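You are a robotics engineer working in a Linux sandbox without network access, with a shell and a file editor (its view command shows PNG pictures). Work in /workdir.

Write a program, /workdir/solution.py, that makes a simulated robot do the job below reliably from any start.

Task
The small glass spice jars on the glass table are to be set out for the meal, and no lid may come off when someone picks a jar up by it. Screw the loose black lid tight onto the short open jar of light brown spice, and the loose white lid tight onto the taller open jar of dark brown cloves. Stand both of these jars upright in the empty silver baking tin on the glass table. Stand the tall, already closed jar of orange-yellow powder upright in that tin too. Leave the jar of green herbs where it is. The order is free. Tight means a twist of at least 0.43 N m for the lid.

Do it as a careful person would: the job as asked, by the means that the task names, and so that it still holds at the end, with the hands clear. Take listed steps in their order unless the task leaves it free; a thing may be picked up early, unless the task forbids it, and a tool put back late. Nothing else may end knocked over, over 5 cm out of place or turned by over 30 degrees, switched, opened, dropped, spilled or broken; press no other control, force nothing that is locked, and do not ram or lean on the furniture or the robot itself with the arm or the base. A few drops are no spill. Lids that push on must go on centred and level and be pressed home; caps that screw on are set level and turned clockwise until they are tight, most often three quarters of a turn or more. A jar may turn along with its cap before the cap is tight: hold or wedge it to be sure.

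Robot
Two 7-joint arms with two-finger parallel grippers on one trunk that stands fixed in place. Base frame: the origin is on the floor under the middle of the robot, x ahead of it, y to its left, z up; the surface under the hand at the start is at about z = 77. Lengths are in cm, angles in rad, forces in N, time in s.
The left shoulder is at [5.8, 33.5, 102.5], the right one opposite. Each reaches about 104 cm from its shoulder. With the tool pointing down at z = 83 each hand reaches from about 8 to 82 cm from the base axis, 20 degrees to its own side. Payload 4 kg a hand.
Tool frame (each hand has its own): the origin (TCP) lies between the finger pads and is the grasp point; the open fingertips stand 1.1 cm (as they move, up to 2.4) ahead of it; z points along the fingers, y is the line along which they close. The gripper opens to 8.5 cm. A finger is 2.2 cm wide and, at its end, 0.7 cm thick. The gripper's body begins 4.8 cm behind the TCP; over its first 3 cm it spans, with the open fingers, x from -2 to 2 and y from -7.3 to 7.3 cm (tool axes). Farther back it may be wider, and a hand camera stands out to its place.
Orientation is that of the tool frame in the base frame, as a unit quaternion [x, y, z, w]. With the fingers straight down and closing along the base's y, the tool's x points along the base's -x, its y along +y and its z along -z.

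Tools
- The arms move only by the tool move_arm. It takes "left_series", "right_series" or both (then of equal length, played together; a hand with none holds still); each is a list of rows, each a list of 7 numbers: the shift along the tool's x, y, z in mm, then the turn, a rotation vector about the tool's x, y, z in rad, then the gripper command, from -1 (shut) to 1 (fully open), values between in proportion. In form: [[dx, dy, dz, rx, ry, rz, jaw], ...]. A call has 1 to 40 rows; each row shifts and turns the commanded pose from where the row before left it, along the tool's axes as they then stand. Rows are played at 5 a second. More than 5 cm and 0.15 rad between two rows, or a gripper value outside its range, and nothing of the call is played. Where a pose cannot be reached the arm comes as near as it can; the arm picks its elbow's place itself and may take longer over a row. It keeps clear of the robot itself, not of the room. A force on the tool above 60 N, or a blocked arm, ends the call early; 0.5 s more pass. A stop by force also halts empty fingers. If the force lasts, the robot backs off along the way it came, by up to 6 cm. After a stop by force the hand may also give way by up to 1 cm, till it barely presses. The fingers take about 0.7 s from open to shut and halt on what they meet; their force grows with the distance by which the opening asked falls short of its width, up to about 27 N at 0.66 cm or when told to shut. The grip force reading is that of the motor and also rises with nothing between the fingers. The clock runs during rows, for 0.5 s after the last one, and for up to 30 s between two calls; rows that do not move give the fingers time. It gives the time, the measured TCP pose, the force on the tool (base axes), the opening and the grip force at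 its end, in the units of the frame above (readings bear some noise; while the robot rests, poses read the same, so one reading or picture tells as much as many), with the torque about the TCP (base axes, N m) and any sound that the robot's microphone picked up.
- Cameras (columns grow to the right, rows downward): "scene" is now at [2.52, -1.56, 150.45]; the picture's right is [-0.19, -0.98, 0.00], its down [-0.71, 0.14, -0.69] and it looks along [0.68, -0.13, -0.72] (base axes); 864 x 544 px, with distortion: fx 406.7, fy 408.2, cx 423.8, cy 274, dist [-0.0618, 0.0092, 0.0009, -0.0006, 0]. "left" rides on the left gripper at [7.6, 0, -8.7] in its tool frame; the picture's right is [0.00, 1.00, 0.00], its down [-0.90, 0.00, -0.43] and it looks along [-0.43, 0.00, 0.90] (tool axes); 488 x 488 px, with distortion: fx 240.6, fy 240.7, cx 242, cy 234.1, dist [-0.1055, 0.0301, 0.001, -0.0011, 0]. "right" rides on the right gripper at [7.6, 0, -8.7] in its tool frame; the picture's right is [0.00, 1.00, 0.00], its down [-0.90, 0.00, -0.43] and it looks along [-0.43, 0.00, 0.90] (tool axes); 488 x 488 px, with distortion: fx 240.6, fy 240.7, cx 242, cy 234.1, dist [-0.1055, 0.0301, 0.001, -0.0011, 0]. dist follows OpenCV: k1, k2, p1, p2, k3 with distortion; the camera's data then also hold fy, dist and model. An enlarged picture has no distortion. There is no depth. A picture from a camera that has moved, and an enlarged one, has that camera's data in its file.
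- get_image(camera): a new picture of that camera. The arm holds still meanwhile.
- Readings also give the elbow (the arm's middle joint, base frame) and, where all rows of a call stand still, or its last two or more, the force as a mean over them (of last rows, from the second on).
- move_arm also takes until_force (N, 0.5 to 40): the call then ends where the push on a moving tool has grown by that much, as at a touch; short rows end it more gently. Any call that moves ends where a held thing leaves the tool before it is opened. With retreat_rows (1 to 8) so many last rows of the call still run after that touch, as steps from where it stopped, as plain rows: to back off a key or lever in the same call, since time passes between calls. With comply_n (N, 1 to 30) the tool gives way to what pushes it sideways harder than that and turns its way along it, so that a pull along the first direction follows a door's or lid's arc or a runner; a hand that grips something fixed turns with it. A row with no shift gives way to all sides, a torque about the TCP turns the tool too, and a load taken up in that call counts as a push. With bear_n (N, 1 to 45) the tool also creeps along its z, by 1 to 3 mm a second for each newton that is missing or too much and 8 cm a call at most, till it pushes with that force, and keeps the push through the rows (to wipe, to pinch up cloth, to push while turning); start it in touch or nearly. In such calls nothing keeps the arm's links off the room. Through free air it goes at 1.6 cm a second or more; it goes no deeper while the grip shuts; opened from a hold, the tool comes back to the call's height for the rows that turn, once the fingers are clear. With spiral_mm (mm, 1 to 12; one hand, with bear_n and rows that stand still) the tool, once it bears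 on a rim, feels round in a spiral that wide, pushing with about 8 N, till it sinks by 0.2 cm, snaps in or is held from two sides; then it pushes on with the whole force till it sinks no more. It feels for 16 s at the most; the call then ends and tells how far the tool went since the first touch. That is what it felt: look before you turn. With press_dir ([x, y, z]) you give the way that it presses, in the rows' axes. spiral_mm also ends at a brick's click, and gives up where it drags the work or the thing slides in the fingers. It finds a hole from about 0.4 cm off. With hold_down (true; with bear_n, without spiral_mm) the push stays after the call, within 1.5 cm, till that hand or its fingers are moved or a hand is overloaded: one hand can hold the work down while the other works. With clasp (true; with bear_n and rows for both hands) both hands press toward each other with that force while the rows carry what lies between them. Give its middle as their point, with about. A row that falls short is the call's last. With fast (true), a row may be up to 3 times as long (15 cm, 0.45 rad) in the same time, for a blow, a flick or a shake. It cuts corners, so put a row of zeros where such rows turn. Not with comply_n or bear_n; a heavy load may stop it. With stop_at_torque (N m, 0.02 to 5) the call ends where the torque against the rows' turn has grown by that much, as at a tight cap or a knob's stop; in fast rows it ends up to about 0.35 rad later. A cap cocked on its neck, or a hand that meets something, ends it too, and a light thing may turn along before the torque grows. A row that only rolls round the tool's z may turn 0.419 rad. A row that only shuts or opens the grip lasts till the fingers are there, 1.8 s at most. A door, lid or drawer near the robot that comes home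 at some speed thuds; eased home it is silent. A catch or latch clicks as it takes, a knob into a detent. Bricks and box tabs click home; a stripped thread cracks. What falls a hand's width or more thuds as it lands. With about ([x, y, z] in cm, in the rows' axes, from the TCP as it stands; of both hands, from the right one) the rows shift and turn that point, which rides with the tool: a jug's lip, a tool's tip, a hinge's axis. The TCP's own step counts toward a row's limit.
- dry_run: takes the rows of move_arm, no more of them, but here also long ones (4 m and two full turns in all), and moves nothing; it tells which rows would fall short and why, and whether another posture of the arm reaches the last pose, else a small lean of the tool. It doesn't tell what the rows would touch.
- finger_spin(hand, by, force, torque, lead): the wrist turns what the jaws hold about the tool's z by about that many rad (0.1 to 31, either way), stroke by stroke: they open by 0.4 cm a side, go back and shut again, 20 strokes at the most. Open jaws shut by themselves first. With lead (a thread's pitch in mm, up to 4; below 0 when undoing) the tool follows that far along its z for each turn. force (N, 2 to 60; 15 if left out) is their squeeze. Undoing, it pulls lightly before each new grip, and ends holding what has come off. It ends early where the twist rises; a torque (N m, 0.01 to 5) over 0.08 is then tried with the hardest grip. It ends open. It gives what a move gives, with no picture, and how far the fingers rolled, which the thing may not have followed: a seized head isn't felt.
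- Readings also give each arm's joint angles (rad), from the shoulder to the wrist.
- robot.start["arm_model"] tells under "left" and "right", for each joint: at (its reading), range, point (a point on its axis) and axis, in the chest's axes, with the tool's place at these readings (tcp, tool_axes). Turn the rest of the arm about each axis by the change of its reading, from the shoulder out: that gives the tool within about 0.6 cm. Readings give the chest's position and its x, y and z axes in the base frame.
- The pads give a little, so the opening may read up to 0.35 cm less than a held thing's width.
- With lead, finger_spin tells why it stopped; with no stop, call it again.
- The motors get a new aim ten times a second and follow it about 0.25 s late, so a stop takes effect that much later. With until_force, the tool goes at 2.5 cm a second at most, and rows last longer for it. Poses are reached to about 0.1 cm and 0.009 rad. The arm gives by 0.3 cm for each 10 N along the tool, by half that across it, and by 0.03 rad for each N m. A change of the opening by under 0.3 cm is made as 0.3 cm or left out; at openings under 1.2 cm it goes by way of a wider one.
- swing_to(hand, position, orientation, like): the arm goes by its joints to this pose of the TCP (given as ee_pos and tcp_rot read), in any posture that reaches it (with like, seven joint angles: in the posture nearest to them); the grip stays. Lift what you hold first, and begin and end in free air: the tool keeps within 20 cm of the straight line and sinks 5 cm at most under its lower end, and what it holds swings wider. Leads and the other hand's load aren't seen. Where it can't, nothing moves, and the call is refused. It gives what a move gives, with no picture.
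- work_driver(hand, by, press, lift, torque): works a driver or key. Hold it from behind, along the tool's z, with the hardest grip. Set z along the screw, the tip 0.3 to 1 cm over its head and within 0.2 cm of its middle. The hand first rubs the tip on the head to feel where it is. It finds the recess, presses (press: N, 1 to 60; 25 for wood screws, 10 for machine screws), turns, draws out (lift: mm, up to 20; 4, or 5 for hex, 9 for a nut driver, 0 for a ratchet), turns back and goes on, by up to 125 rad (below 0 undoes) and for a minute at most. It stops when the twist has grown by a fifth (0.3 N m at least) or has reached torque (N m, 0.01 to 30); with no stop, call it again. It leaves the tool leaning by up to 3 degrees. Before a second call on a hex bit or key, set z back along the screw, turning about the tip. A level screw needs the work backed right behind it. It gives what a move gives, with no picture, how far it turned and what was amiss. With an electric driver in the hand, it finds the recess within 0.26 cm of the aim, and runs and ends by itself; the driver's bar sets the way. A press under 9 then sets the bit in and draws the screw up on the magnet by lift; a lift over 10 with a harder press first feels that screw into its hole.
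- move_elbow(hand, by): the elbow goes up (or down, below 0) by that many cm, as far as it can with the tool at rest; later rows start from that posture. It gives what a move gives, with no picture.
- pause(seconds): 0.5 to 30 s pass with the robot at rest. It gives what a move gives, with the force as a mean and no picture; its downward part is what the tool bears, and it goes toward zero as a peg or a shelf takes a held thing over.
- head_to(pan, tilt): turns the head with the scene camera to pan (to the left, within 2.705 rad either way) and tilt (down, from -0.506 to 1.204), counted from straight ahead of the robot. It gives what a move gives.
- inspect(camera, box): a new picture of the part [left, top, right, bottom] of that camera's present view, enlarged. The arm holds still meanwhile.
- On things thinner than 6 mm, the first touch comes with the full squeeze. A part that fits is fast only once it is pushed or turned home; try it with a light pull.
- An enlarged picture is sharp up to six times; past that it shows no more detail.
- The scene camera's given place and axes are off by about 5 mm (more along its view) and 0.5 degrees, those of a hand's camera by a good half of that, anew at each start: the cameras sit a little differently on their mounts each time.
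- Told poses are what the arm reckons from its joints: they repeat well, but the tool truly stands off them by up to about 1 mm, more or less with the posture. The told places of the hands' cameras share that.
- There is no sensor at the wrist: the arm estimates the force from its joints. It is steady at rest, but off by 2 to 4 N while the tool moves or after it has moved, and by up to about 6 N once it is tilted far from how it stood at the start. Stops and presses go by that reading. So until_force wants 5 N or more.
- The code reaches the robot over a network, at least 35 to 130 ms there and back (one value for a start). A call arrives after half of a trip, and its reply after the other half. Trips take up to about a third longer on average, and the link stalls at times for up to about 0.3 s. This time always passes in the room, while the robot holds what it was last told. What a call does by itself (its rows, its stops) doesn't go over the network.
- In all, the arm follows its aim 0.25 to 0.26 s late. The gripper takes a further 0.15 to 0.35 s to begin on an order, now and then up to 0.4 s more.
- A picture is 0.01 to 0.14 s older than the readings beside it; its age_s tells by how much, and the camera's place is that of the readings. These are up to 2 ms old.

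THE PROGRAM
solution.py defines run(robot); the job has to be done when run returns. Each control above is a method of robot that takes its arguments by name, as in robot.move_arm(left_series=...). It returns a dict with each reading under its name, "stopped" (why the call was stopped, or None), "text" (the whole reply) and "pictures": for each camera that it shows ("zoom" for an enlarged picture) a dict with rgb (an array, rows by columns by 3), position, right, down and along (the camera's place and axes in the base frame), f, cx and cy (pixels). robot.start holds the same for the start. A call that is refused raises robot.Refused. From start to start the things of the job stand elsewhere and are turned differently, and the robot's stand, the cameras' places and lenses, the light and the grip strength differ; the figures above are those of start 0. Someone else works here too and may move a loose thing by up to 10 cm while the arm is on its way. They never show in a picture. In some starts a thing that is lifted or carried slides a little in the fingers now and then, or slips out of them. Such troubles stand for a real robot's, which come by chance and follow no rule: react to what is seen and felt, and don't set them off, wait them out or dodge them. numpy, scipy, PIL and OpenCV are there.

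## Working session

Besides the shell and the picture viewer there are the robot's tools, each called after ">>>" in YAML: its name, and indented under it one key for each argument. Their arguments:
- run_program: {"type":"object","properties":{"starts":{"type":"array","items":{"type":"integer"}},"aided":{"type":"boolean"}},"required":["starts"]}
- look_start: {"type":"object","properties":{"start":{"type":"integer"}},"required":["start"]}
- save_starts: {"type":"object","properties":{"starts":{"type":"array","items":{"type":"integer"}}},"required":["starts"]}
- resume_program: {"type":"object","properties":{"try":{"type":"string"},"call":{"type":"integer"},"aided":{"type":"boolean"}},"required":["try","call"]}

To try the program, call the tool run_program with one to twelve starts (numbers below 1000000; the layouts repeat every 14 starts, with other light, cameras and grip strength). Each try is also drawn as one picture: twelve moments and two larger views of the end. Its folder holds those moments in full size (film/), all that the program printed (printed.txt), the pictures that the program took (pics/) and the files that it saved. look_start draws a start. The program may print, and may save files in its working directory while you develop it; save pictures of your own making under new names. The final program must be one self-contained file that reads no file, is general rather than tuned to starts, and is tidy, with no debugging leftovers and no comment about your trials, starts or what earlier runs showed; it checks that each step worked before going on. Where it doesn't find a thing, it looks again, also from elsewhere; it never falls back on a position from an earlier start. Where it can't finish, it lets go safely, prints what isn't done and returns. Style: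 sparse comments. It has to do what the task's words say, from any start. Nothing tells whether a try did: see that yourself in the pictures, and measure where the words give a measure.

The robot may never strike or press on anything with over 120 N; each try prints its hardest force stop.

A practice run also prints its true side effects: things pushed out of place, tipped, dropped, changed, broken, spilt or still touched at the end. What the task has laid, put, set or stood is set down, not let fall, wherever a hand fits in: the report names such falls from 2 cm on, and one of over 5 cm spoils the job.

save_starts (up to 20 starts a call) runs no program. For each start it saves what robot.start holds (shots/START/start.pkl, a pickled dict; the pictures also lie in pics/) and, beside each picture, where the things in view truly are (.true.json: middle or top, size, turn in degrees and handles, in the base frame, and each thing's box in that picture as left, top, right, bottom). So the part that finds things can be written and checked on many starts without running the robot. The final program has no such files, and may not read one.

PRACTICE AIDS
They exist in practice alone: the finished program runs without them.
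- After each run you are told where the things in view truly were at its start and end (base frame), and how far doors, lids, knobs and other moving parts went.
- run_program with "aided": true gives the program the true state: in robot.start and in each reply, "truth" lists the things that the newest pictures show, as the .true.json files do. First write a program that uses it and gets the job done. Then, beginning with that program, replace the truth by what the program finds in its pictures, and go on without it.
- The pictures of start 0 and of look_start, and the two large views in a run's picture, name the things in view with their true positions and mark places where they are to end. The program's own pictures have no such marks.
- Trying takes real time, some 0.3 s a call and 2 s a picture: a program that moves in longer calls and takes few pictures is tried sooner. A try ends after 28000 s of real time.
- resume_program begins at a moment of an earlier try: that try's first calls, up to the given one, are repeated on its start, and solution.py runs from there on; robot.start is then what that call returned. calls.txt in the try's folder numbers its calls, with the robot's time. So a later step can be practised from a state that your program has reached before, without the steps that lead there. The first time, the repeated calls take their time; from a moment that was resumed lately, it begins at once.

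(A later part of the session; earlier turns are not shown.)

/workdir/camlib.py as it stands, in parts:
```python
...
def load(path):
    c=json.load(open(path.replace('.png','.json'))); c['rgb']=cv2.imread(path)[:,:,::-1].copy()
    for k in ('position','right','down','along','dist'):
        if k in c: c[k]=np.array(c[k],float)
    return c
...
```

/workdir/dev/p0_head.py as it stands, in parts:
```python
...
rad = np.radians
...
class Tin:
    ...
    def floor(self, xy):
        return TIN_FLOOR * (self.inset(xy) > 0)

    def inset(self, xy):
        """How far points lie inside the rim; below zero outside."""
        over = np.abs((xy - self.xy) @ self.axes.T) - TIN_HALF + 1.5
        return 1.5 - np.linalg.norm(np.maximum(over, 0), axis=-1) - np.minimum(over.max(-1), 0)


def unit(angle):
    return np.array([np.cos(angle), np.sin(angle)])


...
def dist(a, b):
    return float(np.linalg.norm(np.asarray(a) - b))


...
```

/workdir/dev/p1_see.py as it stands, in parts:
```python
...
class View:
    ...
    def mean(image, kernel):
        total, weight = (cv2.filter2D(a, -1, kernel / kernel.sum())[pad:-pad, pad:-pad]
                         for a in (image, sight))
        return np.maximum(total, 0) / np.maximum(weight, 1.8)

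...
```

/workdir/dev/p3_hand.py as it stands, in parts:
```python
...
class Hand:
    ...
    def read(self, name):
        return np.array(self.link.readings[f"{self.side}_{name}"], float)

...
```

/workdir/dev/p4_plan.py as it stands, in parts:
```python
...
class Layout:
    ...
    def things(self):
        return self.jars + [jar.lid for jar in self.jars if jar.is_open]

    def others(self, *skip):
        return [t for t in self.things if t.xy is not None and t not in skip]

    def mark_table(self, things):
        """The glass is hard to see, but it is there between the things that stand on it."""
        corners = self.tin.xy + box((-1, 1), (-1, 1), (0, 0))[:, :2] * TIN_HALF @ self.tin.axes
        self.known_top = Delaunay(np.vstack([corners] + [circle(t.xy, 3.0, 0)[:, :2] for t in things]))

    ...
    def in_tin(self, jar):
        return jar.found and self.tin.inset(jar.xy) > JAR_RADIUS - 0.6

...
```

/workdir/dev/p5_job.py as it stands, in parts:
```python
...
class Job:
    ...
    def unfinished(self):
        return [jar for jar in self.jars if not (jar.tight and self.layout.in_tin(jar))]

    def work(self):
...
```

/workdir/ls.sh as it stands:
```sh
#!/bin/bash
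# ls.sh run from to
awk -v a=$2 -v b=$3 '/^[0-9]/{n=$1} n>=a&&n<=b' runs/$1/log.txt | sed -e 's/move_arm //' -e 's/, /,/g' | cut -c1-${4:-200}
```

```bash
cd /workdir && ./ls.sh 013_start27 0 400 170 | grep -v '^    search jar\|regrip\|get_image\|head_to\|inspect\|pinpoint\|settle' | sed -n 14,110p
```

```text
    search black lid (array([ 70.7 ,-21.82]),0.930383563041687)
13 [stow>transfer>make_way_for>park>move] t29.3 r p[42.06,-42.04,108.06] az59.9 ln0.1 F[0.1,-0.2,0.7] Tz0.16/0.01 g8.5/0.0 
14 dry_run [stow>transfer>can_follow] every row is in reach
15 [stow>transfer>travel>move] t32.5 l p[67.06,-10.4,96.49] az-35.9 ln20.0 F[-1.0,-0.9,-0.8] Tz0.06/0.0 g8.5/0.0 
17 [stow>transfer>take>set_gap] t33.6 l p[67.06,-10.37,96.49] az-35.9 ln20.0 F[-0.8,-0.6,-1.2] Tz0.02/-0.01 g8.03/0.0 
18 [stow>transfer>take>move] t36.5 l p[67.24,-9.78,91.33] az-35.9 ln20.0 F[-0.6,-0.2,-0.5] Tz0.11/-0.01 g8.03/0.1 until_force=9.0
20 [stow>transfer>take>move] t40.0 l p[67.18,-9.77,85.08] az-35.9 ln19.9 F[-0.2,-0.5,0.9] Tz0.21/-0.01 g8.03/0.0 until_force=9.0
21 [stow>transfer>take>grip>set_gap] t41.9 l p[67.15,-9.81,85.12] az-35.9 ln20.0 F[0.0,-0.4,0.9] Tz0.23/-0.01 g5.19/24.5 
22 [stow>transfer>carry>move] t43.7 l p[67.24,-9.81,89.27] az-35.9 ln20.0 F[-1.2,-0.8,-5.6] Tz0.14/-0.02 g5.19/25.2 
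    TRUTH turme[67.1,-9.7,86.8]T0inl[-1.01 -0.01  2.26]
23 [stow>transfer>carry>move] t50.1 l p[75.57,15.69,89.17] az-14.3 ln19.8 F[-0.7,-1.8,-2.0] Tz0.29/-0.01 g5.19/24.6 
    TRUTH turme[75.4,15.7,86.7]T0inl[-0.99  0.02  2.27]
24 [stow>transfer>leave>touch] t54.0 l p[75.67,15.61,85.49] az-14.4 ln20.1 F[-1.2,-0.7,-0.5] Tz0.24/0.02 g5.19/24.6 until_force=6.0 || stopped in row 17 (left hand): the 
    TRUTH turme[75.5,15.6,83.0]T0inl[-1.01  0.05  2.28]
25 [stow>transfer>leave>set_gap] t55.3 l p[75.56,15.6,85.51] az-14.4 ln20.1 F[-1.2,-0.7,-0.9] Tz0.24/0.02 g8.03/0.0 
26 [stow>transfer>leave>move] t57.3 l p[75.42,15.68,96.49] az-14.4 ln20.1 F[-1.4,0.4,-1.7] Tz0.16/-0.01 g8.03/0.1 
28 [let_go] t58.2 l p[75.43,15.67,96.49] az-14.4 ln20.1 F[-1.6,0.3,-1.6] Tz0.17/0.0 g8.03/0.0 
29 [survey>move_together] t61.1 l p[57.13,29.07,110.1] az-89.8 ln34.7 F[0.6,-0.7,0.0] Tz-0.01/0.05 g8.03/0.0 t61.1 r p[57.99,-28.01,110.01] az90.0 ln32.1 F[0.7,-2.4,1.0] 
    search_tin  (Tin(xy=array([81.2,10. ]),yaw=np.float64(2.356194490192345)),0.43856857895851137)
    search white lid (array([51.1 ,-1.52]),1.1182610511779785)
    search black lid (array([ 70.7,-21.4]),0.8986626784006755)
35 [survey>move_together] t68.8 l p[65.92,21.93,106.0] az-55.6 ln32.2 F[-1.4,-0.3,-1.1] Tz0.23/0.14 g8.03/0.0 t68.8 r p[65.99,-22.04,105.98] az49.8 ln31.9 F[1.5,-1.1,1.2]
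    search_tin  (Tin(xy=array([81.2,10. ]),yaw=np.float64(2.356194490192345)),0.48113219618797304)
    search white lid (array([51.1 ,-1.66]),1.1228755950927733)
    search black lid (array([ 70.7,-21.4]),0.8871555805206299)
38 [survey>move_together] t76.5 l p[43.96,19.87,105.95] az-64.6 ln25.0 F[0.7,-1.2,0.1] Tz0.12/0.02 g8.0/0.1 t76.5 r p[45.96,-24.07,105.91] az60.1 ln25.1 F[1.4,-0.9,-0.6] 
    search_tin  (Tin(xy=array([81.2,10. ]),yaw=np.float64(2.356194490192345)),0.4961675572395325)
    search white lid (array([51.1 ,-1.66]),1.1090070043291365)
    search black lid (array([ 70.7,-21.4]),0.9056482632954916)
41 [close>centre_on>travel>make_way_for>park>move] t87.3 r p[42.04,-42.03,108.12] az60.3 ln0.1 F[1.2,0.8,1.1] Tz0.13/-0.04 g8.5/0.0 
42 [close>centre_on>travel>move] t89.9 l p[65.1,4.87,96.4] az-115.9 ln0.2 F[-1.7,-0.1,-1.7] Tz0.08/-0.08 g8.03/0.1 
44 [close>centre_on>travel>move] t95.8 l p[65.11,4.89,96.44] az64.1 ln0.4 F[-0.3,-1.3,0.0] Tz0.15/-0.09 g8.03/0.0 
46 [close>fetch_lid>centre_on>travel>move] t104.5 l p[51.09,-1.51,96.44] az142.2 ln0.2 F[0.7,-0.7,-0.4] Tz0.21/-0.09 g8.03/0.0 
    search white lid (array([50.88,-1.32]),1.1735755920410156)
48 [close>fetch_lid>centre_on>travel>move] t110.4 l p[51.13,-1.53,96.42] az-37.9 ln0.5 F[0.0,-0.6,0.0] Tz0.15/-0.06 g8.0/0.1 
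    search white lid (array([51.02,-1.32]),1.1767956733703613)
50 [close>fetch_lid>take>set_gap] t111.5 l p[51.14,-1.52,96.43] az-37.9 ln0.5 F[0.3,-0.6,-0.1] Tz0.15/-0.06 g6.98/0.2 
51 [close>fetch_lid>take>move] t118.5 l p[50.86,-1.28,81.38] az-37.9 ln0.5 F[-1.0,-0.7,1.4] Tz0.2/-0.07 g6.98/0.1 until_force=9.0
    search white lid (array([51.16,-1.52]),1.1577884078025817)
54 [close>fetch_lid>take>move] t121.1 l p[50.91,-1.26,79.38] az-37.9 ln0.5 F[-0.5,-2.1,0.7] Tz0.08/-0.06 g6.98/0.0 until_force=9.0
55 [close>fetch_lid>take>grip>set_gap] t123.0 l p[50.87,-1.29,79.45] az-37.6 ln0.3 F[-0.6,-1.5,-0.2] Tz0.09/-0.08 g4.37/24.7 
56 [close>fetch_lid>carry>move] t126.2 l p[50.93,-1.35,90.42] az-38.1 ln0.0 F[-0.2,0.1,-1.0] Tz0.03/-0.08 g3.2/1.3  || heard: thud || stopped in row 13 (left hand): the h
    TRUTH lid[56.9,-1.2,77.9]T176
57 pause [close>fetch_lid>carry>move>check_load] t127.3 l p[50.94,-1.34,90.41] az-38.0 ln0.3 F[-0.2,0.2,-1.0] Tz0.0/-0.08 g0.0/19.7 t127.3 r p[42.06,-41.99,108.12] az60.4
    TRUTH lid[56.9,-1.2,77.6]T180
58 [close>fetch_lid>carry>move>check_load>set_gap] t129.1 l p[50.94,-1.34,90.41] az-38.0 ln0.3 F[0.0,0.2,-1.0] Tz-0.01/-0.09 g8.5/0.0 
59 pause [close>fetch_lid>carry>move>check_load] t130.6 l p[50.94,-1.34,90.41] az-38.0 ln0.3 F[0.0,0.1,-0.7] Tz-0.01/-0.08 g8.5/0.0 t130.6 r p[42.06,-41.99,108.12] az60.4
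!!! the white lid slipped from the left hand
60 [let_go] t132.0 l p[50.93,-1.35,96.56] az-37.9 ln0.1 F[-1.2,-0.6,-0.9] Tz0.02/-0.06 g8.5/0.1 
61 [survey>move_together] t134.8 l p[56.94,29.06,109.92] az-90.1 ln35.1 F[0.0,-0.5,0.4] Tz0.06/-0.01 g8.5/0.1 t134.8 r p[57.93,-28.04,109.91] az89.9 ln32.2 F[0.4,-1.4,0.8
67 [survey>move_together] t138.2 l p[66.0,22.02,106.02] az-55.1 ln32.0 F[-0.4,1.0,-0.7] Tz0.09/0.35 g8.5/0.0 t138.2 r p[66.09,-21.88,106.04] az50.3 ln31.9 F[2.1,-1.4,0.4]
70 [survey>move_together] t140.5 l p[43.98,19.89,105.97] az-64.6 ln25.0 F[0.3,-0.9,0.4] Tz-0.08/0.12 g8.5/0.1 t140.5 r p[45.96,-24.04,105.9] az59.8 ln25.0 F[1.8,-0.9,0.1]
    search_tin  (Tin(xy=array([81.2,10. ]),yaw=np.float64(2.356194490192345)),0.4854084122180939)
    search white lid (array([57.12,-1.38]),0.9039703777858189)
    search black lid (array([ 70.7,-21.4]),0.9077492872873942)
73 [close>centre_on>travel>make_way_for>park>move] t149.8 r p[41.96,-42.03,108.08] az60.0 ln0.3 F[0.5,0.1,1.1] Tz-0.12/-0.05 g8.5/0.2 
74 [close>centre_on>travel>move] t152.9 l p[65.11,5.39,96.52] az-116.2 ln0.2 F[-0.5,-0.3,0.1] Tz0.13/-0.02 g8.5/0.1 
76 [close>centre_on>travel>move] t159.6 l p[65.09,5.25,96.42] az63.8 ln0.1 F[-0.1,0.3,-0.1] Tz0.19/-0.03 g8.5/0.2 
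78 [close>fetch_lid>centre_on>travel>move] t167.2 l p[57.09,-1.44,96.47] az175.3 ln0.3 F[-0.5,0.1,0.6] Tz0.25/-0.02 g8.5/0.0 
    search white lid (array([56.9 ,-1.04]),1.161560845375061)
80 [close>fetch_lid>centre_on>travel>move] t173.1 l p[57.13,-1.4,96.49] az-4.6 ln0.3 F[0.8,-1.3,-1.7] Tz0.14/0.05 g8.5/0.1 
    search white lid (array([57.04,-1.04]),1.1594556093215942)
82 [close>fetch_lid>take>set_gap] t174.4 l p[57.13,-1.4,96.49] az-4.7 ln0.3 F[0.5,-1.6,-1.7] Tz0.14/0.05 g7.06/0.1 
83 [close>fetch_lid>take>move] t181.4 l p[56.82,-1.14,81.35] az-4.7 ln0.3 F[-0.4,-0.4,-0.3] Tz0.19/0.06 g7.06/0.0 until_force=9.0
    search white lid (array([57.15,-1.07]),1.1087292551994323)
86 [close>fetch_lid>take>move] t184.1 l p[56.88,-1.12,79.44] az-4.7 ln0.3 F[0.4,-1.5,1.2] Tz0.19/0.05 g7.06/0.0 until_force=9.0
87 [close>fetch_lid>take>grip>set_gap] t185.9 l p[56.89,-1.12,79.47] az-4.7 ln0.3 F[0.7,-1.7,0.9] Tz0.18/0.06 g4.37/24.4 
88 [close>fetch_lid>carry>move] t189.2 l p[56.94,-1.13,90.48] az-4.7 ln0.3 F[-0.4,0.0,-1.4] Tz0.07/0.04 g4.37/25.0 
    TRUTH lid[57.0,-1.1,88.7]T179inl[ 0.06 -0.04  1.78]
89 [close>fetch_lid>carry>move] t193.3 l p[67.69,10.73,90.36] az63.8 ln0.4 F[-0.3,-1.9,0.1] Tz0.17/0.04 g4.37/24.8 
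    TRUTH lid[67.7,10.8,88.5]T179inl[ 0.08 -0.02  1.86]
90 [close>hold>set_gap] t194.1 r p[42.01,-41.96,108.04] az60.0 ln0.2 F[0.8,0.2,-0.3] Tz0.2/0.04 g8.5/0.0 
91 [close>hold>move] t197.7 r p[59.16,-6.88,93.9] az64.1 ln76.1 F[2.0,-2.1,-0.7] Tz0.24/0.44 g8.5/0.0 
92 [close>hold>move] t199.2 r p[61.78,-1.39,89.9] az64.2 ln76.1 F[2.2,-1.9,-0.1] Tz0.21/0.41 g8.5/0.0 
94 [close>hold>move] t201.3 r p[61.77,-1.44,81.91] az64.1 ln76.2 F[3.2,-2.0,0.3] Tz0.22/0.52 g8.5/0.1 
95 [close>hold>move] t204.7 r p[64.3,3.8,80.45] az64.2 ln76.1 F[3.1,-1.7,-0.2] Tz0.23/0.52 g8.5/0.2 until_force=9.0
97 [close>hold>move] t206.8 r p[64.72,4.71,80.08] az64.1 ln76.2 F[3.9,-2.4,0.9] Tz0.21/0.65 g8.5/0.1 
98 [close>hold>grip>set_gap] t208.7 r p[64.74,4.69,80.11] az64.1 ln76.1 F[2.4,-3.1,-0.9] Tz0.22/0.51 g5.15/23.9 
    TRUTH clove[64.9,5.3,81.6]T0inr[ 1.6  -0.12  0.24]
99 [close>seat>move] t210.6 l p[64.79,6.42,90.41] az103.6 ln0.0 F[0.6,-0.6,-0.2] Tz0.1/0.54 g4.37/25.0 
    TRUTH lid[64.7,6.5,88.6]T179inl[ 0.1  -0.07  1.81]
100 [close>seat>land>move] t211.6 l p[64.86,6.39,89.64] az103.6 ln0.1 F[-0.7,-0.9,0.6] Tz0.24/0.53 g4.37/24.5 
    TRUTH lid[64.8,6.5,87.8]T179inl[ 0.12 -0.03  1.84]
101 [close>seat>land>touch] t213.6 l p[64.87,6.35,88.69] az103.6 ln0.5 F[-1.5,-0.3,0.6] Tz0.24/0.51 g4.37/25.4 until_force=6.0 || stopped in row 7 (left hand): the force 
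    TRUTH lid[64.8,6.5,86.9]T179inl[ 0.17 -0.04  1.79]
102 [close>seat>move] t214.9 l p[64.81,6.45,89.67] az103.6 ln0.5 F[0.3,-1.1,-1.2] Tz0.02/0.52 g4.37/24.0 
    TRUTH lid[64.7,6.6,87.8]T178inl[ 0.18 -0.06  1.87]
103 [close>seat>land>move] t216.1 l p[65.03,5.43,89.63] az104.2 ln0.6 F[-0.5,-0.7,0.1] Tz-0.01/0.56 g4.37/24.6 
    TRUTH lid[64.9,5.5,87.8]T178inl[ 0.09 -0.09  1.83]
104 [close>seat>land>touch] t218.0 l p[65.01,5.4,88.72] az104.2 ln0.2 F[-0.1,-0.6,1.7] Tz0.22/0.58 g4.37/24.9 until_force=6.0 || stopped in row 7 (left hand): the force o
    TRUTH lid[64.9,5.5,86.9]T179inl[ 0.12 -0.08  1.82]
105 [close>seat] t235.1 l p[64.53,4.91,88.68] az104.0 ln0.5 F[1.6,-2.9,5.9] Tz0.08/0.39 g4.37/24.8 bear_n=10.0 spiral_mm=6.0 || the left tool went since the first touch: 
    TRUTH lid[64.5,5.0,86.9]T179inl[ 0.11 -0.02  1.78]
106 [close>seat>move] t236.5 l p[64.28,5.26,88.99] az104.4 ln0.9 F[1.0,-0.4,-1.7] Tz0.11/0.37 g4.37/24.3 
    TRUTH lid[64.2,5.4,87.1]T178inl[ 0.14 -0.02  1.89]
107 [close>seat>land>move] t237.7 l p[64.81,6.21,88.97] az104.4 ln1.0 F[-0.2,-2.2,-1.6] Tz0.18/0.37 g4.37/23.9 
    TRUTH lid[64.7,6.4,87.2]T178inl[ 0.2  -0.03  1.77]
```

View /workdir/runs/013_start27/film.png

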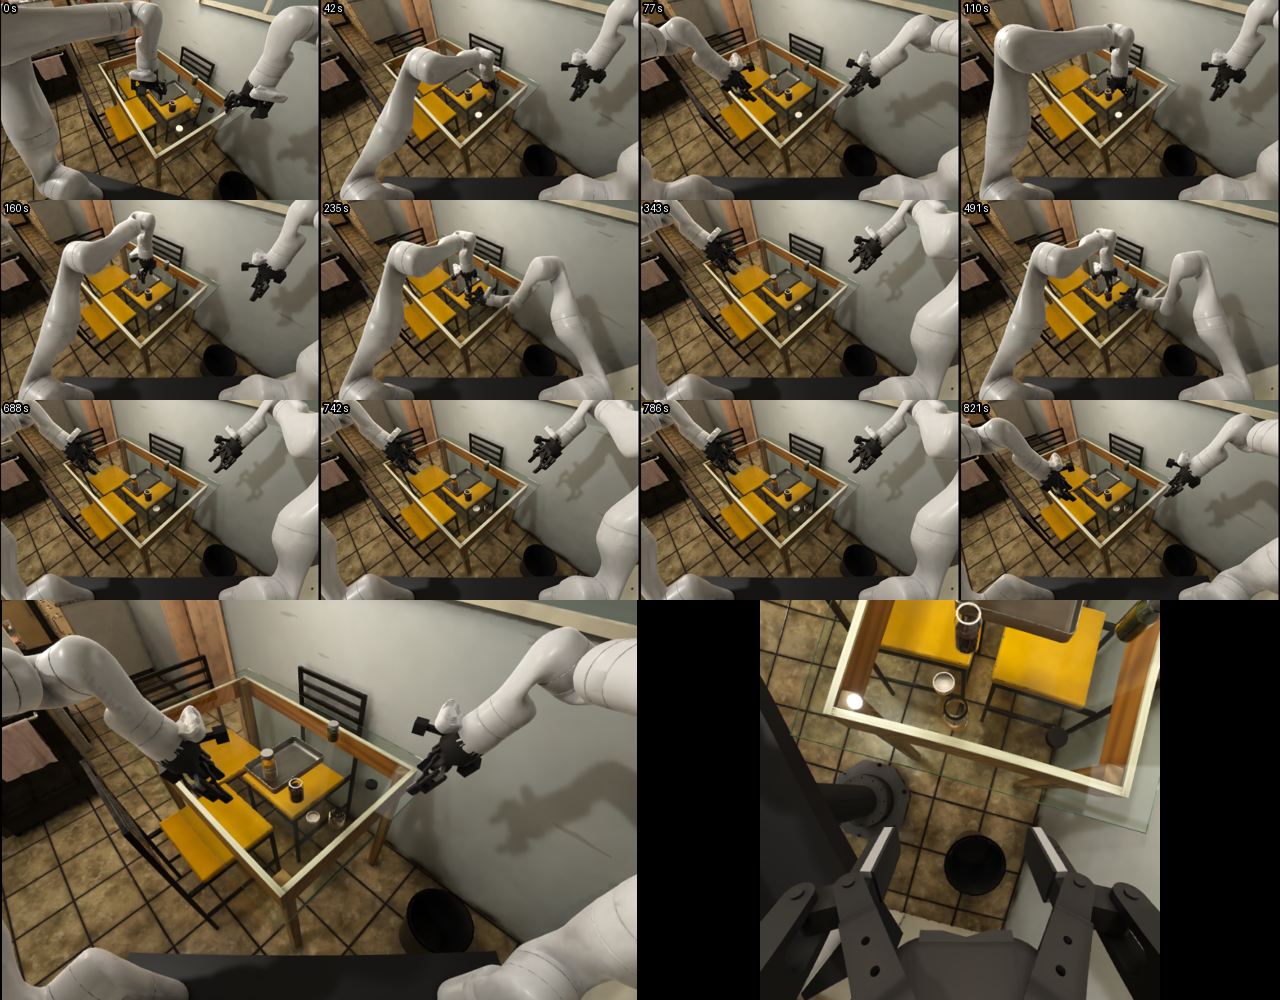

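```bash
cd /workdir && ./ls.sh 013_start27 0 400 200 | grep  '!!!\|dry_run\|leave>touch' | cut -c1-200; ./ls.sh 013_start27 56 56 600;  echo; ./ls.sh 013_start22 200 400 220 | grep  '!!!\|dry_run\|leave>touch' | cut -c1-220; echo; grep -B6 -A12 'slipped' runs/013_start26/log.txt | cut -c1-260 | grep -v 'search\|get_image'
```

```text
14 dry_run [stow>transfer>can_follow] every row is in reach
24 [stow>transfer>leave>touch] t54.0 l p[75.67,15.61,85.49] az-14.4 ln20.1 F[-1.2,-0.7,-0.5] Tz0.24/0.02 g5.19/24.6 until_force=6.0 || stopped in row 17 (left hand): the force on the tool changed by a
!!! the white lid slipped from the left hand
!!! the white lid did not go onto the neck
!!! neither hand can move the jar of light brown spice
!!! neither hand can move the jar of light brown spice
!!! the white lid did not go onto the neck
!!! the white lid did not go onto the neck
294 dry_run [close>relocate>transfer>can_follow] every row is in reach
304 [close>relocate>transfer>leave>touch] t728.6 r p[54.15,-8.08,80.69] az27.6 ln29.8 F[0.8,-1.7,2.0] Tz0.11/0.06 g5.15/24.4 until_force=6.0 || stopped in row 11 (right hand): the force on the tool ch
!!! neither hand can move the black lid
!!! neither hand can move the black lid
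!!! neither hand can move the jar of cloves
!!! neither hand can move the jar of cloves
!!! neither hand can move the black lid
!!! neither hand can move the black lid
56 [close>fetch_lid>carry>move] t126.2 l p[50.93,-1.35,90.42] az-38.1 ln0.0 F[-0.2,0.1,-1.0] Tz0.03/-0.08 g3.2/1.3  || heard: thud || stopped in row 13 (left hand): the held thing left the tool; the commanded pose is now the measured one
    TRUTH lid[56.9,-1.2,77.9]T176

266 dry_run [stow>relocate>transfer>can_follow] every row is in reach
276 [stow>relocate>transfer>leave>touch] t503.9 l p[55.86,-0.03,80.99] az-34.1 ln0.1 F[0.0,0.0,0.8] Tz0.07/0.17 g5.0/24.7 until_force=6.0 || stopped in row 11 (left hand): the force on the tool changed by as much as was 
288 dry_run [stow>relocate>transfer>can_follow] every row is in reach
298 [stow>relocate>transfer>leave>touch] t540.0 l p[57.76,-0.03,81.14] az-33.1 ln0.2 F[-0.1,-0.9,-0.7] Tz0.12/0.25 g5.0/24.2 until_force=6.0 || stopped in row 11 (left hand): the force on the tool changed by as much as w
309 dry_run [stow>relocate>transfer>can_follow] every row is in reach
319 [stow>relocate>transfer>leave>touch] t574.8 l p[55.83,-1.9,80.98] az-35.3 ln0.3 F[-1.0,0.7,0.7] Tz0.04/0.12 g5.0/24.5 until_force=6.0 || stopped in row 11 (left hand): the force on the tool changed by as much as was 
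330 dry_run [stow>relocate>transfer>can_follow] every row is in reach
340 [stow>relocate>transfer>leave>touch] t609.7 l p[55.77,0.01,81.05] az-34.0 ln0.4 F[-1.5,-1.1,0.6] Tz0.15/0.08 g5.0/25.1 until_force=6.0 || stopped in row 11 (left hand): the force on the tool changed by as much as was
352 dry_run [stow>relocate>transfer>can_follow] every row is in reach
362 [stow>relocate>transfer>leave>touch] t644.6 l p[58.03,-0.01,80.9] az-32.5 ln0.5 F[-0.5,1.0,2.5] Tz0.1/0.26 g5.0/24.7 until_force=6.0 || stopped in row 11 (left hand): the force on the tool changed by as much as was a
373 dry_run [stow>relocate>transfer>can_follow] every row is in reach
383 [stow>relocate>transfer>leave>touch] t679.4 l p[55.97,-2.0,81.07] az-35.3 ln0.2 F[-1.1,0.8,-1.2] Tz0.13/0.17 g5.0/25.2 until_force=6.0 || stopped in row 12 (left hand): the force on the tool changed by as much as was
394 dry_run [stow>relocate>transfer>can_follow] every row is in reach

    TRUTH clove[50.4,11.9,81.6]T0inl[ 0.27 -0.    4.12]
39 pause [close>relocate>transfer>carry>move>check_load] t71.7 l p[50.1, 12.01, 85.73] az-25.9 ln0.5 F[2.7, 2.2, 6.1] Tz0.04/-0.03 g4.64/37.2 t71.7 r p[41.97, -41.94, 107.9] az59.8 ln0.0 F[-0.4, 0.2, 0.9] Tz0.04/-0.03 g8.53/0.0 seconds=0.5
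40 move_arm [close>relocate>transfer>carry>move>check_load] t73.0 l p[50.02, 11.95, 85.83] az-26.0 ln0.3 F[-0.6, 1.3, 3.2] Tz-0.02/-0.04 g4.51/34.1 until_force=5.0 || stopped in row 4 (left hand): the force on the tool changed by as much as was asked; the comm
    TRUTH clove[50.2,11.8,81.6]T0inl[0.21 0.04 4.23]
41 move_arm [close>relocate>transfer>carry>move>check_load>set_gap] t75.1 l p[50.01, 11.95, 85.86] az-26.0 ln0.4 F[1.6, 0.5, -0.7] Tz0.02/-0.07 g8.53/0.1 
42 pause [close>relocate>transfer>carry>move>check_load] t76.7 l p[50.01, 11.95, 85.85] az-26.0 ln0.4 F[1.6, 0.4, -0.7] Tz0.02/-0.04 g8.53/0.1 t76.7 r p[41.98, -41.94, 107.89] az59.8 ln0.0 F[-0.6, -0.5, 1.2] Tz0.02/-0.04 g8.53/0.2 seconds=1.0
!!! the jar of cloves slipped from the left hand
43 move_arm [let_go] t78.3 l p[49.97, 11.85, 96.37] az-26.0 ln0.1 F[-0.8, -0.3, -0.1] Tz-0.04/-0.06 g8.53/0.2 
44 move_arm [survey>move_together] t81.2 l p[57.09, 28.86, 109.87] az-90.0 ln34.7 F[0.0, 2.3, -0.6] Tz0.0/-0.33 g8.53/0.1 t81.2 r p[57.98, -28.0, 109.99] az89.7 ln31.8 F[-2.0, -1.6, 0.9] Tz0.0/-0.33 g8.53/0.0 
47 head_to [survey>overview] 
49 inspect [survey>overview] 
50 move_arm [survey>move_together] t84.8 l p[66.01, 21.96, 105.96] az-54.9 ln32.0 F[-1.3, 2.3, 0.0] Tz0.1/-0.15 g8.53/0.1 t84.8 r p[66.03, -21.98, 106.05] az50.1 ln32.3 F[-0.2, -1.2, 0.2] Tz0.1/-0.15 g8.53/0.1 
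53 move_arm [survey>move_together] t87.0 l p[43.95, 20.1, 106.12] az-65.3 ln25.1 F[1.8, 2.1, 0.4] Tz-0.01/-0.02 g8.53/0.1 t87.0 r p[45.94, -24.04, 105.98] az60.2 ln25.2 F[-0.9, -1.6, -0.1] Tz-0.01/-0.02 g8.53/0.0 
```

```bash
cd /workdir && for s in 20 23 25; do echo == $s; grep YAW runs/013_start$s/log.txt | sed -e "s/    YAW //" -e "s/[][(),']//g" | awk '{printf "%s | ", $0} END {print ""}' | sed -e 's/clove//g; s/cumin//g; s/lid//g; s/\.0 / /g' | fold -w 220; done; ls -l --time-style=full-iso runs/013_start2*/log.txt runs/013_start2*/solution.py | awk '{print $7,$9}'; uptime
```

```text
== 20
 134  -146 0.05 0.27 |  134  134 0.11 0.23 |  134  54 -0.04 0.21 |  134  36 -0.43 0.9 |  133  35 -0.01 0.46 |  132  34 0.34 -0.26 |  132  32 0.66 -0.39 |  132  32 0.2 0.15 |  131  31 0.67 -0.43 |  18  -134 0.12 0.33 |  1
8  146 0.13 0.24 |  18  66 -0.01 0.41 |  18  49 -0.4 0.79 |  18  48 -0.03 0.33 |  17  47 0.49 -0.12 |  17  45 0.62 -0.14 |  17  43 0.61 -0.16 |  17  41 0.63 -0.2 |  17  40 0.66 -0.22 |  17  38 0.71 -0.27 |  17  36 0.6 -0
.25 |  17  34 0.76 -0.31 |  16  33 1.04 -0.76 |  16  33 0.46 -0.13 |  15  32 0.79 -0.55 | 
== 23
 27  -153 0.19 -0.58 |  27  127 0.1 -0.59 |  27  47 0.11 -0.46 |  27  29 -0.25 -0.16 |  26  29 0.14 -0.71 |  25  28 0.61 -1.05 |  25  26 0.8 -1.22 |  25  24 0.84 -1.27 |  25  22 0.87 -1.33 |  25  20 0.93 -1.36 |  25  18 
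0.97 -1.42 |  24  18 0.4 -0.91 |  23  16 0.91 -1.33 |  -121  -141 0.11 -0.62 |  -121  140 -0.04 -0.64 |  -121  60 0.22 -0.88 |  -121  40 -0.15 -0.4 |  -122  40 0.09 -0.68 |  -122  39 0.56 -1.06 |  -122  37 0.7 -1.1 |  -1
23  35 0.75 -1.19 |  -123  33 0.78 -1.24 |  -123  31 0.67 -1.21 |  -123  29 0.73 -1.26 |  -123  27 0.89 -1.32 |  -124  25 0.93 -1.35 |  -125  25 0.44 -0.91 |  -126  24 1 -1.33 | 
== 25
 -3  -165 -0.02 0.58 |  -3  115 0.16 0.49 |  -3  35 0.04 0.34 |  -3  16 -0.5 0.99 |  -4  14 -0.21 0.38 |  -5  13 0.24 -0.07 |  -5  12 0.49 -0.22 |  -5  10 0.51 -0.28 |  -5  8 0.58 -0.37 |  -6  8 0.18 0.29 |  -7  6 0.64 -
0.32 |  6  -133 0.08 0.13 |  6  147 0.04 0.18 |  6  67 -0.01 0.09 |  5  45 -0.26 0.38 |  5  45 0.02 0.14 |  4  43 0.58 -0.18 |  4  42 0.68 -0.25 |  4  40 0.69 -0.29 |  4  38 0.69 -0.3 |  4  36 0.66 -0.29 |  4  34 0.83 -0
.46 |  2  33 1.14 -0.9 |  2  33 0.07 0.34 |  1  31 0.83 -0.13 | 
22:41:01.048330597 runs/013_start20/log.txt
22:03:18.196926789 runs/013_start20/solution.py
22:34:34.732316477 runs/013_start21/log.txt
22:03:16.601211924 runs/013_start21/solution.py
00:17:17.280541714 runs/013_start22/log.txt
22:03:18.858824070 runs/013_start22/solution.py
22:31:40.368310104 runs/013_start23/log.txt
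22:00:57.579671541 runs/013_start23/solution.py
22:40:41.456329881 runs/013_start24/log.txt
22:01:14.239876758 runs/013_start24/solution.py
22:39:45.068327820 runs/013_start25/log.txt
22:01:15.287303525 runs/013_start25/solution.py
22:42:27.016333739 runs/013_start26/log.txt
22:03:03.328326795 runs/013_start26/solution.py
22:42:30.856333879 runs/013_start27/log.txt
22:01:14.270690606 runs/013_start27/solution.py
 00:20:18 up  5:57,  0 users,  load average: 0.05, 0.02, 0.00
```

```bash
cd /workdir && cat moved.py; python3 moved.py runs/013_start2[013-7] 2>&1 | cut -c1-210 | head -70
```

```text
import sys,json,numpy as np,glob
for d in sys.argv[1:]:
    seq={}
    for l in open(d+'/meta.jsonl'):
        m=json.loads(l)
        for t in m.get('truth',[]):
            if t['name']=='lid': continue
            s=seq.setdefault(t['name'],[])
            if not s or np.linalg.norm(np.subtract(s[-1][1],t['centre']))>0.9: s.append((m['n'],t['centre']))
    print(d[5:],' | '.join(k[:5]+' '+' '.join('%d:%.0f,%.0f'%(n,c[0],c[1]) for n,c in s) for k,s in sorted(seq.items())))
013_start20 bakin 2:78,7 | clove 2:47,4 117:81,1 | cumin 2:73,-11 139:60,-4 272:56,0 293:56,-2 314:74,5 | orega 10:94,-12 | turme 2:57,-10 21:72,13
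013_start21 bakin 2:74,11 | clove 2:56,1 123:80,5 | cumin 2:72,-8 144:60,-2 262:73,9 | orega 10:90,-8 | turme 2:60,-13 21:68,16
013_start23 bakin 2:74,11 | clove 2:49,10 117:80,5 | cumin 2:67,-7 138:60,-2 262:71,8 | orega 10:90,-8 | turme 2:57,-1 21:68,16
013_start24 bakin 2:74,11 | clove 2:64,-0 42:60,-2 136:80,5 | cumin 2:74,-18 157:60,-4 280:73,10 | orega 10:90,-8 | turme 2:59,-13 21:68,17
013_start25 bakin 2:74,18 | clove 2:56,26 42:50,20 140:79,11 | cumin 2:71,-3 161:62,-0 285:77,18 | orega 10:90,-1 | turme 2:61,3 21:69,24
013_start26 bakin 2:74,11 | clove 2:56,18 45:50,12 149:80,5 | cumin 2:77,-13 170:60,-4 292:71,8 | orega 10:90,-8 | turme 2:64,-4 21:69,16
013_start27 bakin 2:81,11 | clove 2:65,5 | cumin 2:82,-14 | orega 8:98,-8 | turme 2:67,-10 27:76,16
```

```bash
cd /workdir && python3 - <<'E'
import json,glob,pickle,numpy as np
for s in range(14):
    th={}
    for f in glob.glob(f'shots/{s}/pics/*.true.json'):
        for t in json.load(open(f))['things']:
            th[(t['name'],round(t['centre'][0]) if t['name']=='lid' else 0)]=t['centre'][:2]
    print(s,{k[0][:5]+str(k[1] or ''):v for k,v in sorted(th.items()) if k[0][:3] in('cum','bak','clo','tur','lid','ore')})
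d=pickle.load(open('shots/0/start.pkl','rb')); print([k for k in d]); 
E
```

```text
0 {'bakin': [74.2, 10.6], 'clove': [49.9, 9.8], 'cumin': [67.0, -9.3], 'lid44': [43.8, -1.4], 'lid64': [63.6, -21.2], 'turme': [55.2, -6.7]}
1 {'bakin': [74.2, 10.6], 'clove': [63.7, -2.1], 'cumin': [75.4, -16.8], 'lid44': [43.8, -1.4], 'lid64': [63.6, -21.2], 'turme': [59.5, -11.8]}
2 {'bakin': [74.2, 3.5], 'clove': [47.5, 4.4], 'cumin': [70.2, -17.7], 'lid44': [43.8, -8.5], 'lid64': [63.6, -28.3], 'turme': [52.8, -11.3]}
3 {'bakin': [74.2, 10.6], 'clove': [57.5, 8.0], 'cumin': [72.8, -14.2], 'lid44': [43.8, -1.4], 'lid64': [63.6, -21.2], 'turme': [60.3, -13.2]}
4 {'bakin': [74.2, 10.6], 'clove': [51.3, 15.9], 'cumin': [65.2, -12.3], 'lid44': [43.8, -1.4], 'lid64': [63.6, -21.2], 'turme': [52.5, -8.0]}
5 {'bakin': [74.2, 10.6], 'clove': [48.8, 12.3], 'cumin': [70.3, -8.1], 'lid44': [43.8, -1.4], 'lid64': [63.6, -21.2], 'turme': [54.0, 1.8]}
6 {'bakin': [77.8, 7.1], 'clove': [46.8, 4.5], 'cumin': [72.6, -10.8], 'lid47': [47.4, -5.0], 'lid67': [67.2, -24.7], 'turme': [57.1, -10.3]}
7 {'bakin': [74.2, 10.6], 'clove': [56.4, 0.9], 'cumin': [72.3, -7.6], 'lid44': [43.8, -1.4], 'lid64': [63.6, -21.2], 'turme': [60.4, -13.4]}
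8 {'bakin': [81.3, 10.6], 'clove': [53.6, 9.8], 'cumin': [79.9, -8.3], 'lid51': [50.9, -1.4], 'turme': [61.2, -7.9]}
9 {'bakin': [74.2, 10.6], 'clove': [48.8, 9.6], 'cumin': [67.2, -7.4], 'lid44': [43.8, -1.4], 'lid64': [63.6, -21.2], 'turme': [57.3, -1.3]}
10 {'bakin': [74.2, 10.6], 'clove': [64.0, -0.5], 'cumin': [74.5, -17.5], 'lid44': [43.8, -1.4], 'lid64': [63.6, -21.2], 'turme': [59.0, -12.8]}
11 {'bakin': [74.2, 17.7], 'clove': [56.1, 26.0], 'cumin': [71.1, -2.8], 'lid44': [43.8, 5.7], 'lid64': [63.6, -14.1], 'turme': [61.1, 2.7]}
12 {'bakin': [74.2, 10.6], 'clove': [56.1, 17.7], 'cumin': [77.0, -13.2], 'lid44': [43.8, -1.4], 'lid64': [63.6, -21.2], 'turme': [64.3, -3.7]}
13 {'bakin': [81.3, 10.6], 'clove': [65.1, 5.2], 'cumin': [82.2, -14.1], 'lid51': [50.9, -1.4], 'lid71': [70.7, -21.2], 'turme': [67.0, -9.8]}
['stopped', 'text', 'time', 'left_ee_pos', 'left_tcp_rot', 'left_force', 'left_torque', 'left_finger_gap', 'left_grip_force', 'left_joint angles', 'left_elbow', 'right_ee_pos', 'right_tcp_rot', 'right_force', 'right_torque', 'right_finger_gap', 'right_grip_force', 'right_joint angles', 'right_elbow', 'chest position', 'chest axes', 'head pan, tilt', 'pictures', 'arm_model']
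```

```bash
cd /workdir && cat > plansim.py <<'E'
"""Offline run of the planner alone over the layouts, with noise and moved things."""
import sys,pickle,json,glob,time,numpy as np,io,contextlib
from multiprocessing import Pool
ns={}
exec(''.join(open(f'dev/{p}.py').read() for p in 'p0_head p1_see p2_shape p3_hand p4_plan p5_job'.split()),ns)
globals().update(ns)
L={0:(74.2,10.6,49.9,9.8,67,-9.3,55.2,-6.7),1:(74.2,10.6,63.7,-2.1,75.4,-16.8,59.5,-11.8),2:(74.2,3.5,47.5,4.4,70.2,-17.7,52.8,-11.3),
3:(74.2,10.6,57.5,8,72.8,-14.2,60.3,-13.2),4:(74.2,10.6,51.3,15.9,65.2,-12.3,52.5,-8),5:(74.2,10.6,48.8,12.3,70.3,-8.1,54,1.8),
6:(77.8,7.1,46.8,4.5,72.6,-10.8,57.1,-10.3),7:(74.2,10.6,56.4,.9,72.3,-7.6,60.4,-13.4),8:(81.3,10.6,53.6,9.8,79.9,-8.3,61.2,-7.9),
9:(74.2,10.6,48.8,9.6,67.2,-7.4,57.3,-1.3),10:(74.2,10.6,64,-.5,74.5,-17.5,59,-12.8),11:(74.2,17.7,56.1,26,71.1,-2.8,61.1,2.7),
12:(74.2,10.6,56.1,17.7,77,-13.2,64.3,-3.7),13:(81.3,10.6,65.1,5.2,82.2,-14.1,67,-9.8)}
class R:
    start=pickle.load(open('shots/0/start.pkl','rb'))
class Fake(Job):
    def __init__(s,lay,seed,mode):
        super().__init__(R); s.rng=np.random.default_rng(seed); v=np.array(L[lay]).reshape(4,2); s.mode=mode
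        tin=v[0]; t,c,m=s.jars; s.bias=s.rng.normal(0,.4,2)
        s.tinxy=tin; s.true={c:v[1],m:v[2],t:v[3],c.lid:tin+(-30.4,-12),m.lid:tin+(-10.6,-31.8),s.herbs:tin+(16.3,-19.1)}
        s.log=[]; s.n=0; s.when=s.rng.integers(1,6); s.lifts=[]; s.corner=tin+(-30.4,-12); s.flipped=None
    def let_go(s): pass
    def ok(s,xy,k):
        d=xy-s.corner
        return d@unit(rad(45))>-3 and d@unit(rad(-45))>-22 and d@unit(rad(-45))<31 and (k=='tin' or Tin(s.tinxy,rad(135)).inset(xy)<-3.2) and all(dist(xy,p)>5.8 for q,p in s.true.items() if q is not k and q in s.layout.things)
    def survey(s,thorough):
        s.n+=1
        if s.mode and s.n==s.when+1:
            c=[t for t in s.layout.things if t is not s.herbs and not s.layout.in_tin(t) and (s.mode==1 or t.is_lid)]
            if c:
                k=c[s.rng.integers(len(c))]
                for _ in range(50):
                    xy=s.true[k]+s.rng.uniform(3,10)*unit(s.rng.uniform(0,7))
                    if s.ok(xy,k): s.true[k]=xy; s.log.append(f'MOVED {k.name[-5:]}{xy.round()}'); break
                if s.mode==2: k.dropped=True; s.flipped=k
        s.layout.tin=Tin(s.tinxy+s.bias,rad(135))
        for t in s.layout.things:
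            t.xy=s.true[t]+s.rng.normal(0,.15,2); t.found=True; t.base=s.layout.tin.floor(t.xy)
        if s.layout.known_top is None: s.layout.mark_table(s.layout.others(s.herbs))
    def make_way_for(s,h): pass
    def travel(s,h,p): pass
    def spot(s,h,t): return s.true[t]+s.rng.normal(0,.15,2)
    def take(s,h,t,p): h.load=t; h.taken_at=p
    def carry(s,h,way): s.lifts.append((h.load.name[-5:],round(float(way[0][2]-h.taken_at[2]),1),round(float(max(w[2] for w in way)-h.taken_at[2]),1)))
    def leave(s,h,p):
        t=h.load; s.true[t]=p[:2]+s.rng.normal(0,.15,2); t.xy=s.true[t]; h.load=None
        s.log.append(f'{t.name[-5:]}:{h.side[0]}{np.degrees(p[4]):.0f}{p[:2].round().astype(int)}')
    def hold(s,j,h): pass
    def seat(s,j,h): s.turner.load=None; j.capped=True; s.log.append('cap')
    def run_down(s,j,h): return 5
    def tighten(s,j,h): return np.array([.8,.8])
    def try_pull(s,j): pass
    def is_face_down(s,*a): return s.flipped is not a[-1]
    def lies_right(s,lid): return s.flipped is not lid
    def turn_over(s,hand,lid,heading): s.flipped=None; s.log.append(f'flip:{hand.side[0]}{np.degrees(heading):.0f}')
ns['Hand'].can_follow=lambda s,g:True
def one(a):
    j=Fake(*a); t=time.time(); o=io.StringIO()
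    with contextlib.redirect_stdout(o): j.work()
    sb=[l[15:] for l in o.getvalue().split('\n') if l.startswith('Look')]
    return a,not j.unfinished(),j.n,sb,j.log,j.lifts,time.time()-t
if __name__=='__main__':
    mode=int(sys.argv[1]); n=int(sys.argv[2]); verbose=len(sys.argv)>3
    lays=[int(x) for x in sys.argv[4].split(',')] if len(sys.argv)>4 else L
    with Pool(2) as p: res=p.map(one,[(l,100*l+k,mode) for l in lays for k in range(n)],1)
    for a,ok,steps,sb,log,lifts,t in res:
        if verbose and sys.argv[3]!='q' or not ok or sb or steps>10: print(a,ok,steps,f'{t:.0f}s',sb[:3],' '.join(log[:16]),lifts if verbose and sys.argv[3]=='l' else '')
    print('ok',sum(r[1] for r in res),'of',len(res),'steps',np.mean([r[2] for r in res]),'time',np.mean([r[6] for r in res]))
E
export OMP_NUM_THREADS=1 OPENBLAS_NUM_THREADS=1; time timeout 550 python3 plansim.py 0 2 v | cut -c1-250
```

```text
(0, 0, 0) True 8 1s [] owder:l0[69 16] cap loves:l30[80  5] spice:r0[60 -4] k lid:r0[ 50 -10] cap spice:r30[71  8] 
(0, 1, 0) True 9 1s [] owder:l0[69 17] cap loves:l30[80  5] spice:r0[60 -4] k lid:r0[ 50 -10] spice:r0[60 -2] cap spice:r30[72  8] 
(1, 100, 0) True 9 1s [] owder:l10[68 16] loves:r0[60 -2] cap loves:l30[79  5] spice:r10[60 -4] k lid:r0[ 50 -10] cap spice:l10[72  9] 
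(1, 101, 0) True 9 1s [] owder:l10[68 15] loves:r0[60 -2] cap loves:l30[80  4] spice:r20[60 -4] k lid:r0[ 50 -10] cap spice:l10[72  8] 
(2, 200, 0) True 8 1s [] owder:l10[69  9] cap loves:r20[77 -5] spice:r10[58 -6] k lid:r0[ 48 -12] cap spice:l20[76  2] 
(2, 201, 0) True 9 1s [] owder:l10[69  9] cap loves:r20[78 -5] spice:r10[58 -6] spice:r0[56 -6] k lid:r0[ 46 -14] cap spice:l30[79  2] 
(3, 300, 0) True 9 1s [] owder:l20[68 16] cap loves:r30[78  3] spice:r10[60 -4] k lid:r0[ 50 -10] spice:r0[60 -2] cap spice:l20[77 10] 
(3, 301, 0) True 9 1s [] owder:l20[69 16] cap loves:r30[79  3] spice:r10[60 -4] k lid:r0[ 50 -10] spice:r0[60 -2] cap spice:l20[77 10] 
(4, 400, 0) True 8 1s [] owder:l0[68 15] cap loves:l30[80  4] spice:r0[58 -6] k lid:r0[46 -6] cap spice:r30[71  7] 
(4, 401, 0) True 8 1s [] owder:l0[68 16] cap loves:l30[80  5] spice:r0[58 -6] k lid:r0[46 -6] cap spice:r30[71  8] 
(5, 500, 0) True 9 1s [] owder:l0[69 16] cap loves:l30[80  5] spice:r10[60 -4] k lid:r0[ 50 -10] spice:r0[60 -2] cap spice:r30[72  7] 
(5, 501, 0) True 9 1s [] owder:l0[68 16] cap loves:l30[79  5] spice:r10[60 -4] spice:r0[60 -2] k lid:r0[ 50 -10] cap spice:l10[72  9] 
(6, 600, 0) False 45 6s [] owder:l10[72 13] cap loves:l30[80 -1] spice:r10[60 -4] spice:r0[60 -2] k lid:r0[ 50 -10] cap spice:l0[56  0] spice:l0[56  2] spice:l0[58  0] spice:l0[56  0] spice:l0[56  2] spice:l0[58  0] spice:l0[56  0] spice:l0[54  0] sp
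(6, 601, 0) True 43 6s [] owder:l10[72 13] cap loves:l30[81 -1] spice:r10[60 -4] spice:r0[58 -4] k lid:r0[46 -6] cap spice:l0[56  0] spice:l0[56 -2] spice:l0[56  0] spice:l0[54  0] spice:l0[56 -2] spice:l0[54  0] spice:l0[56 -2] spice:l0[56  0] spice
(7, 700, 0) True 8 1s [] owder:l20[69 16] cap loves:l30[80  5] spice:r10[60 -4] k lid:r0[ 50 -10] cap spice:l10[73  9] 
(7, 701, 0) True 9 1s [] owder:l20[69 16] cap loves:l30[80  5] spice:r20[60 -4] k lid:r0[ 50 -10] spice:r0[58 -2] cap spice:r30[72  7] 
(8, 800, 0) True 9 1s [] owder:l10[75 15] cap loves:l40[87  5] spice:r30[62  0] k lid:r0[52 -6] cap spice:l0[56  0] spice:r40[79  8] 
(8, 801, 0) True 8 1s [] owder:l10[74 15] cap loves:l40[87  5] spice:r30[62  0] k lid:r0[52 -6] cap spice:r40[80  6] 
(9, 900, 0) True 9 1s [] owder:l0[69 16] cap loves:l30[80  5] spice:r10[60 -4] spice:r0[58 -4] k lid:r0[46 -6] cap spice:r30[71  7] 
(9, 901, 0) True 8 1s [] owder:l0[68 16] cap loves:l30[79  5] spice:r10[60 -4] k lid:r0[ 50 -10] cap spice:r30[71  7] 
(10, 1000, 0) True 9 1s [] owder:l10[68 16] loves:r10[60 -2] cap loves:l30[80  5] spice:r10[60 -4] k lid:r0[ 50 -10] cap spice:r30[71  8] 
(10, 1001, 0) True 9 1s [] owder:l10[69 16] loves:r10[60 -2] cap loves:l30[80  5] spice:r10[60 -4] k lid:r0[ 50 -10] cap spice:r30[72  8] 
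(11, 1100, 0) True 9 2s [] owder:l0[68 24] loves:l0[50 20] cap loves:l20[80 12] spice:r20[62  0] k lid:r0[52 -6] cap spice:l10[73 14] 
(11, 1101, 0) True 9 2s [] owder:l0[69 23] loves:l0[50 20] cap loves:l20[79 10] spice:r20[62  0] k lid:r0[52 -6] cap spice:l20[77 17] 
(12, 1200, 0) True 9 1s [] owder:l10[69 16] loves:l0[50 12] cap loves:l30[80  5] spice:r20[60 -4] k lid:r0[ 50 -10] cap spice:r30[72  7] 
(12, 1201, 0) True 10 2s [] owder:l10[69 16] loves:l0[50 12] cap loves:l30[80  5] spice:r20[60 -4] spice:r0[60 -2] k lid:r0[ 50 -10] cap spice:r30[72  8] 
(13, 1300, 0) True 15 2s [] owder:l20[75 16] cap loves:r40[85  3] spice:r30[60 -4] k lid:r10[48 -2] spice:r0[60 -2] cap spice:l0[56  0] spice:l0[58  0] spice:l0[56  0] spice:l0[54  0] spice:l0[56  0] spice:l0[56 -2] spice:r40[77  9] 
(13, 1301, 0) True 9 1s [] owder:l20[76 16] cap loves:r40[86  3] spice:r30[60 -4] spice:r0[58 -4] k lid:r10[58  8] cap spice:r40[77  9] 
ok 27 of 28 steps 11.5 time 1.6077406236103602
real	0m23.046s
user	0m45.106s
sys	0m0.055s
```

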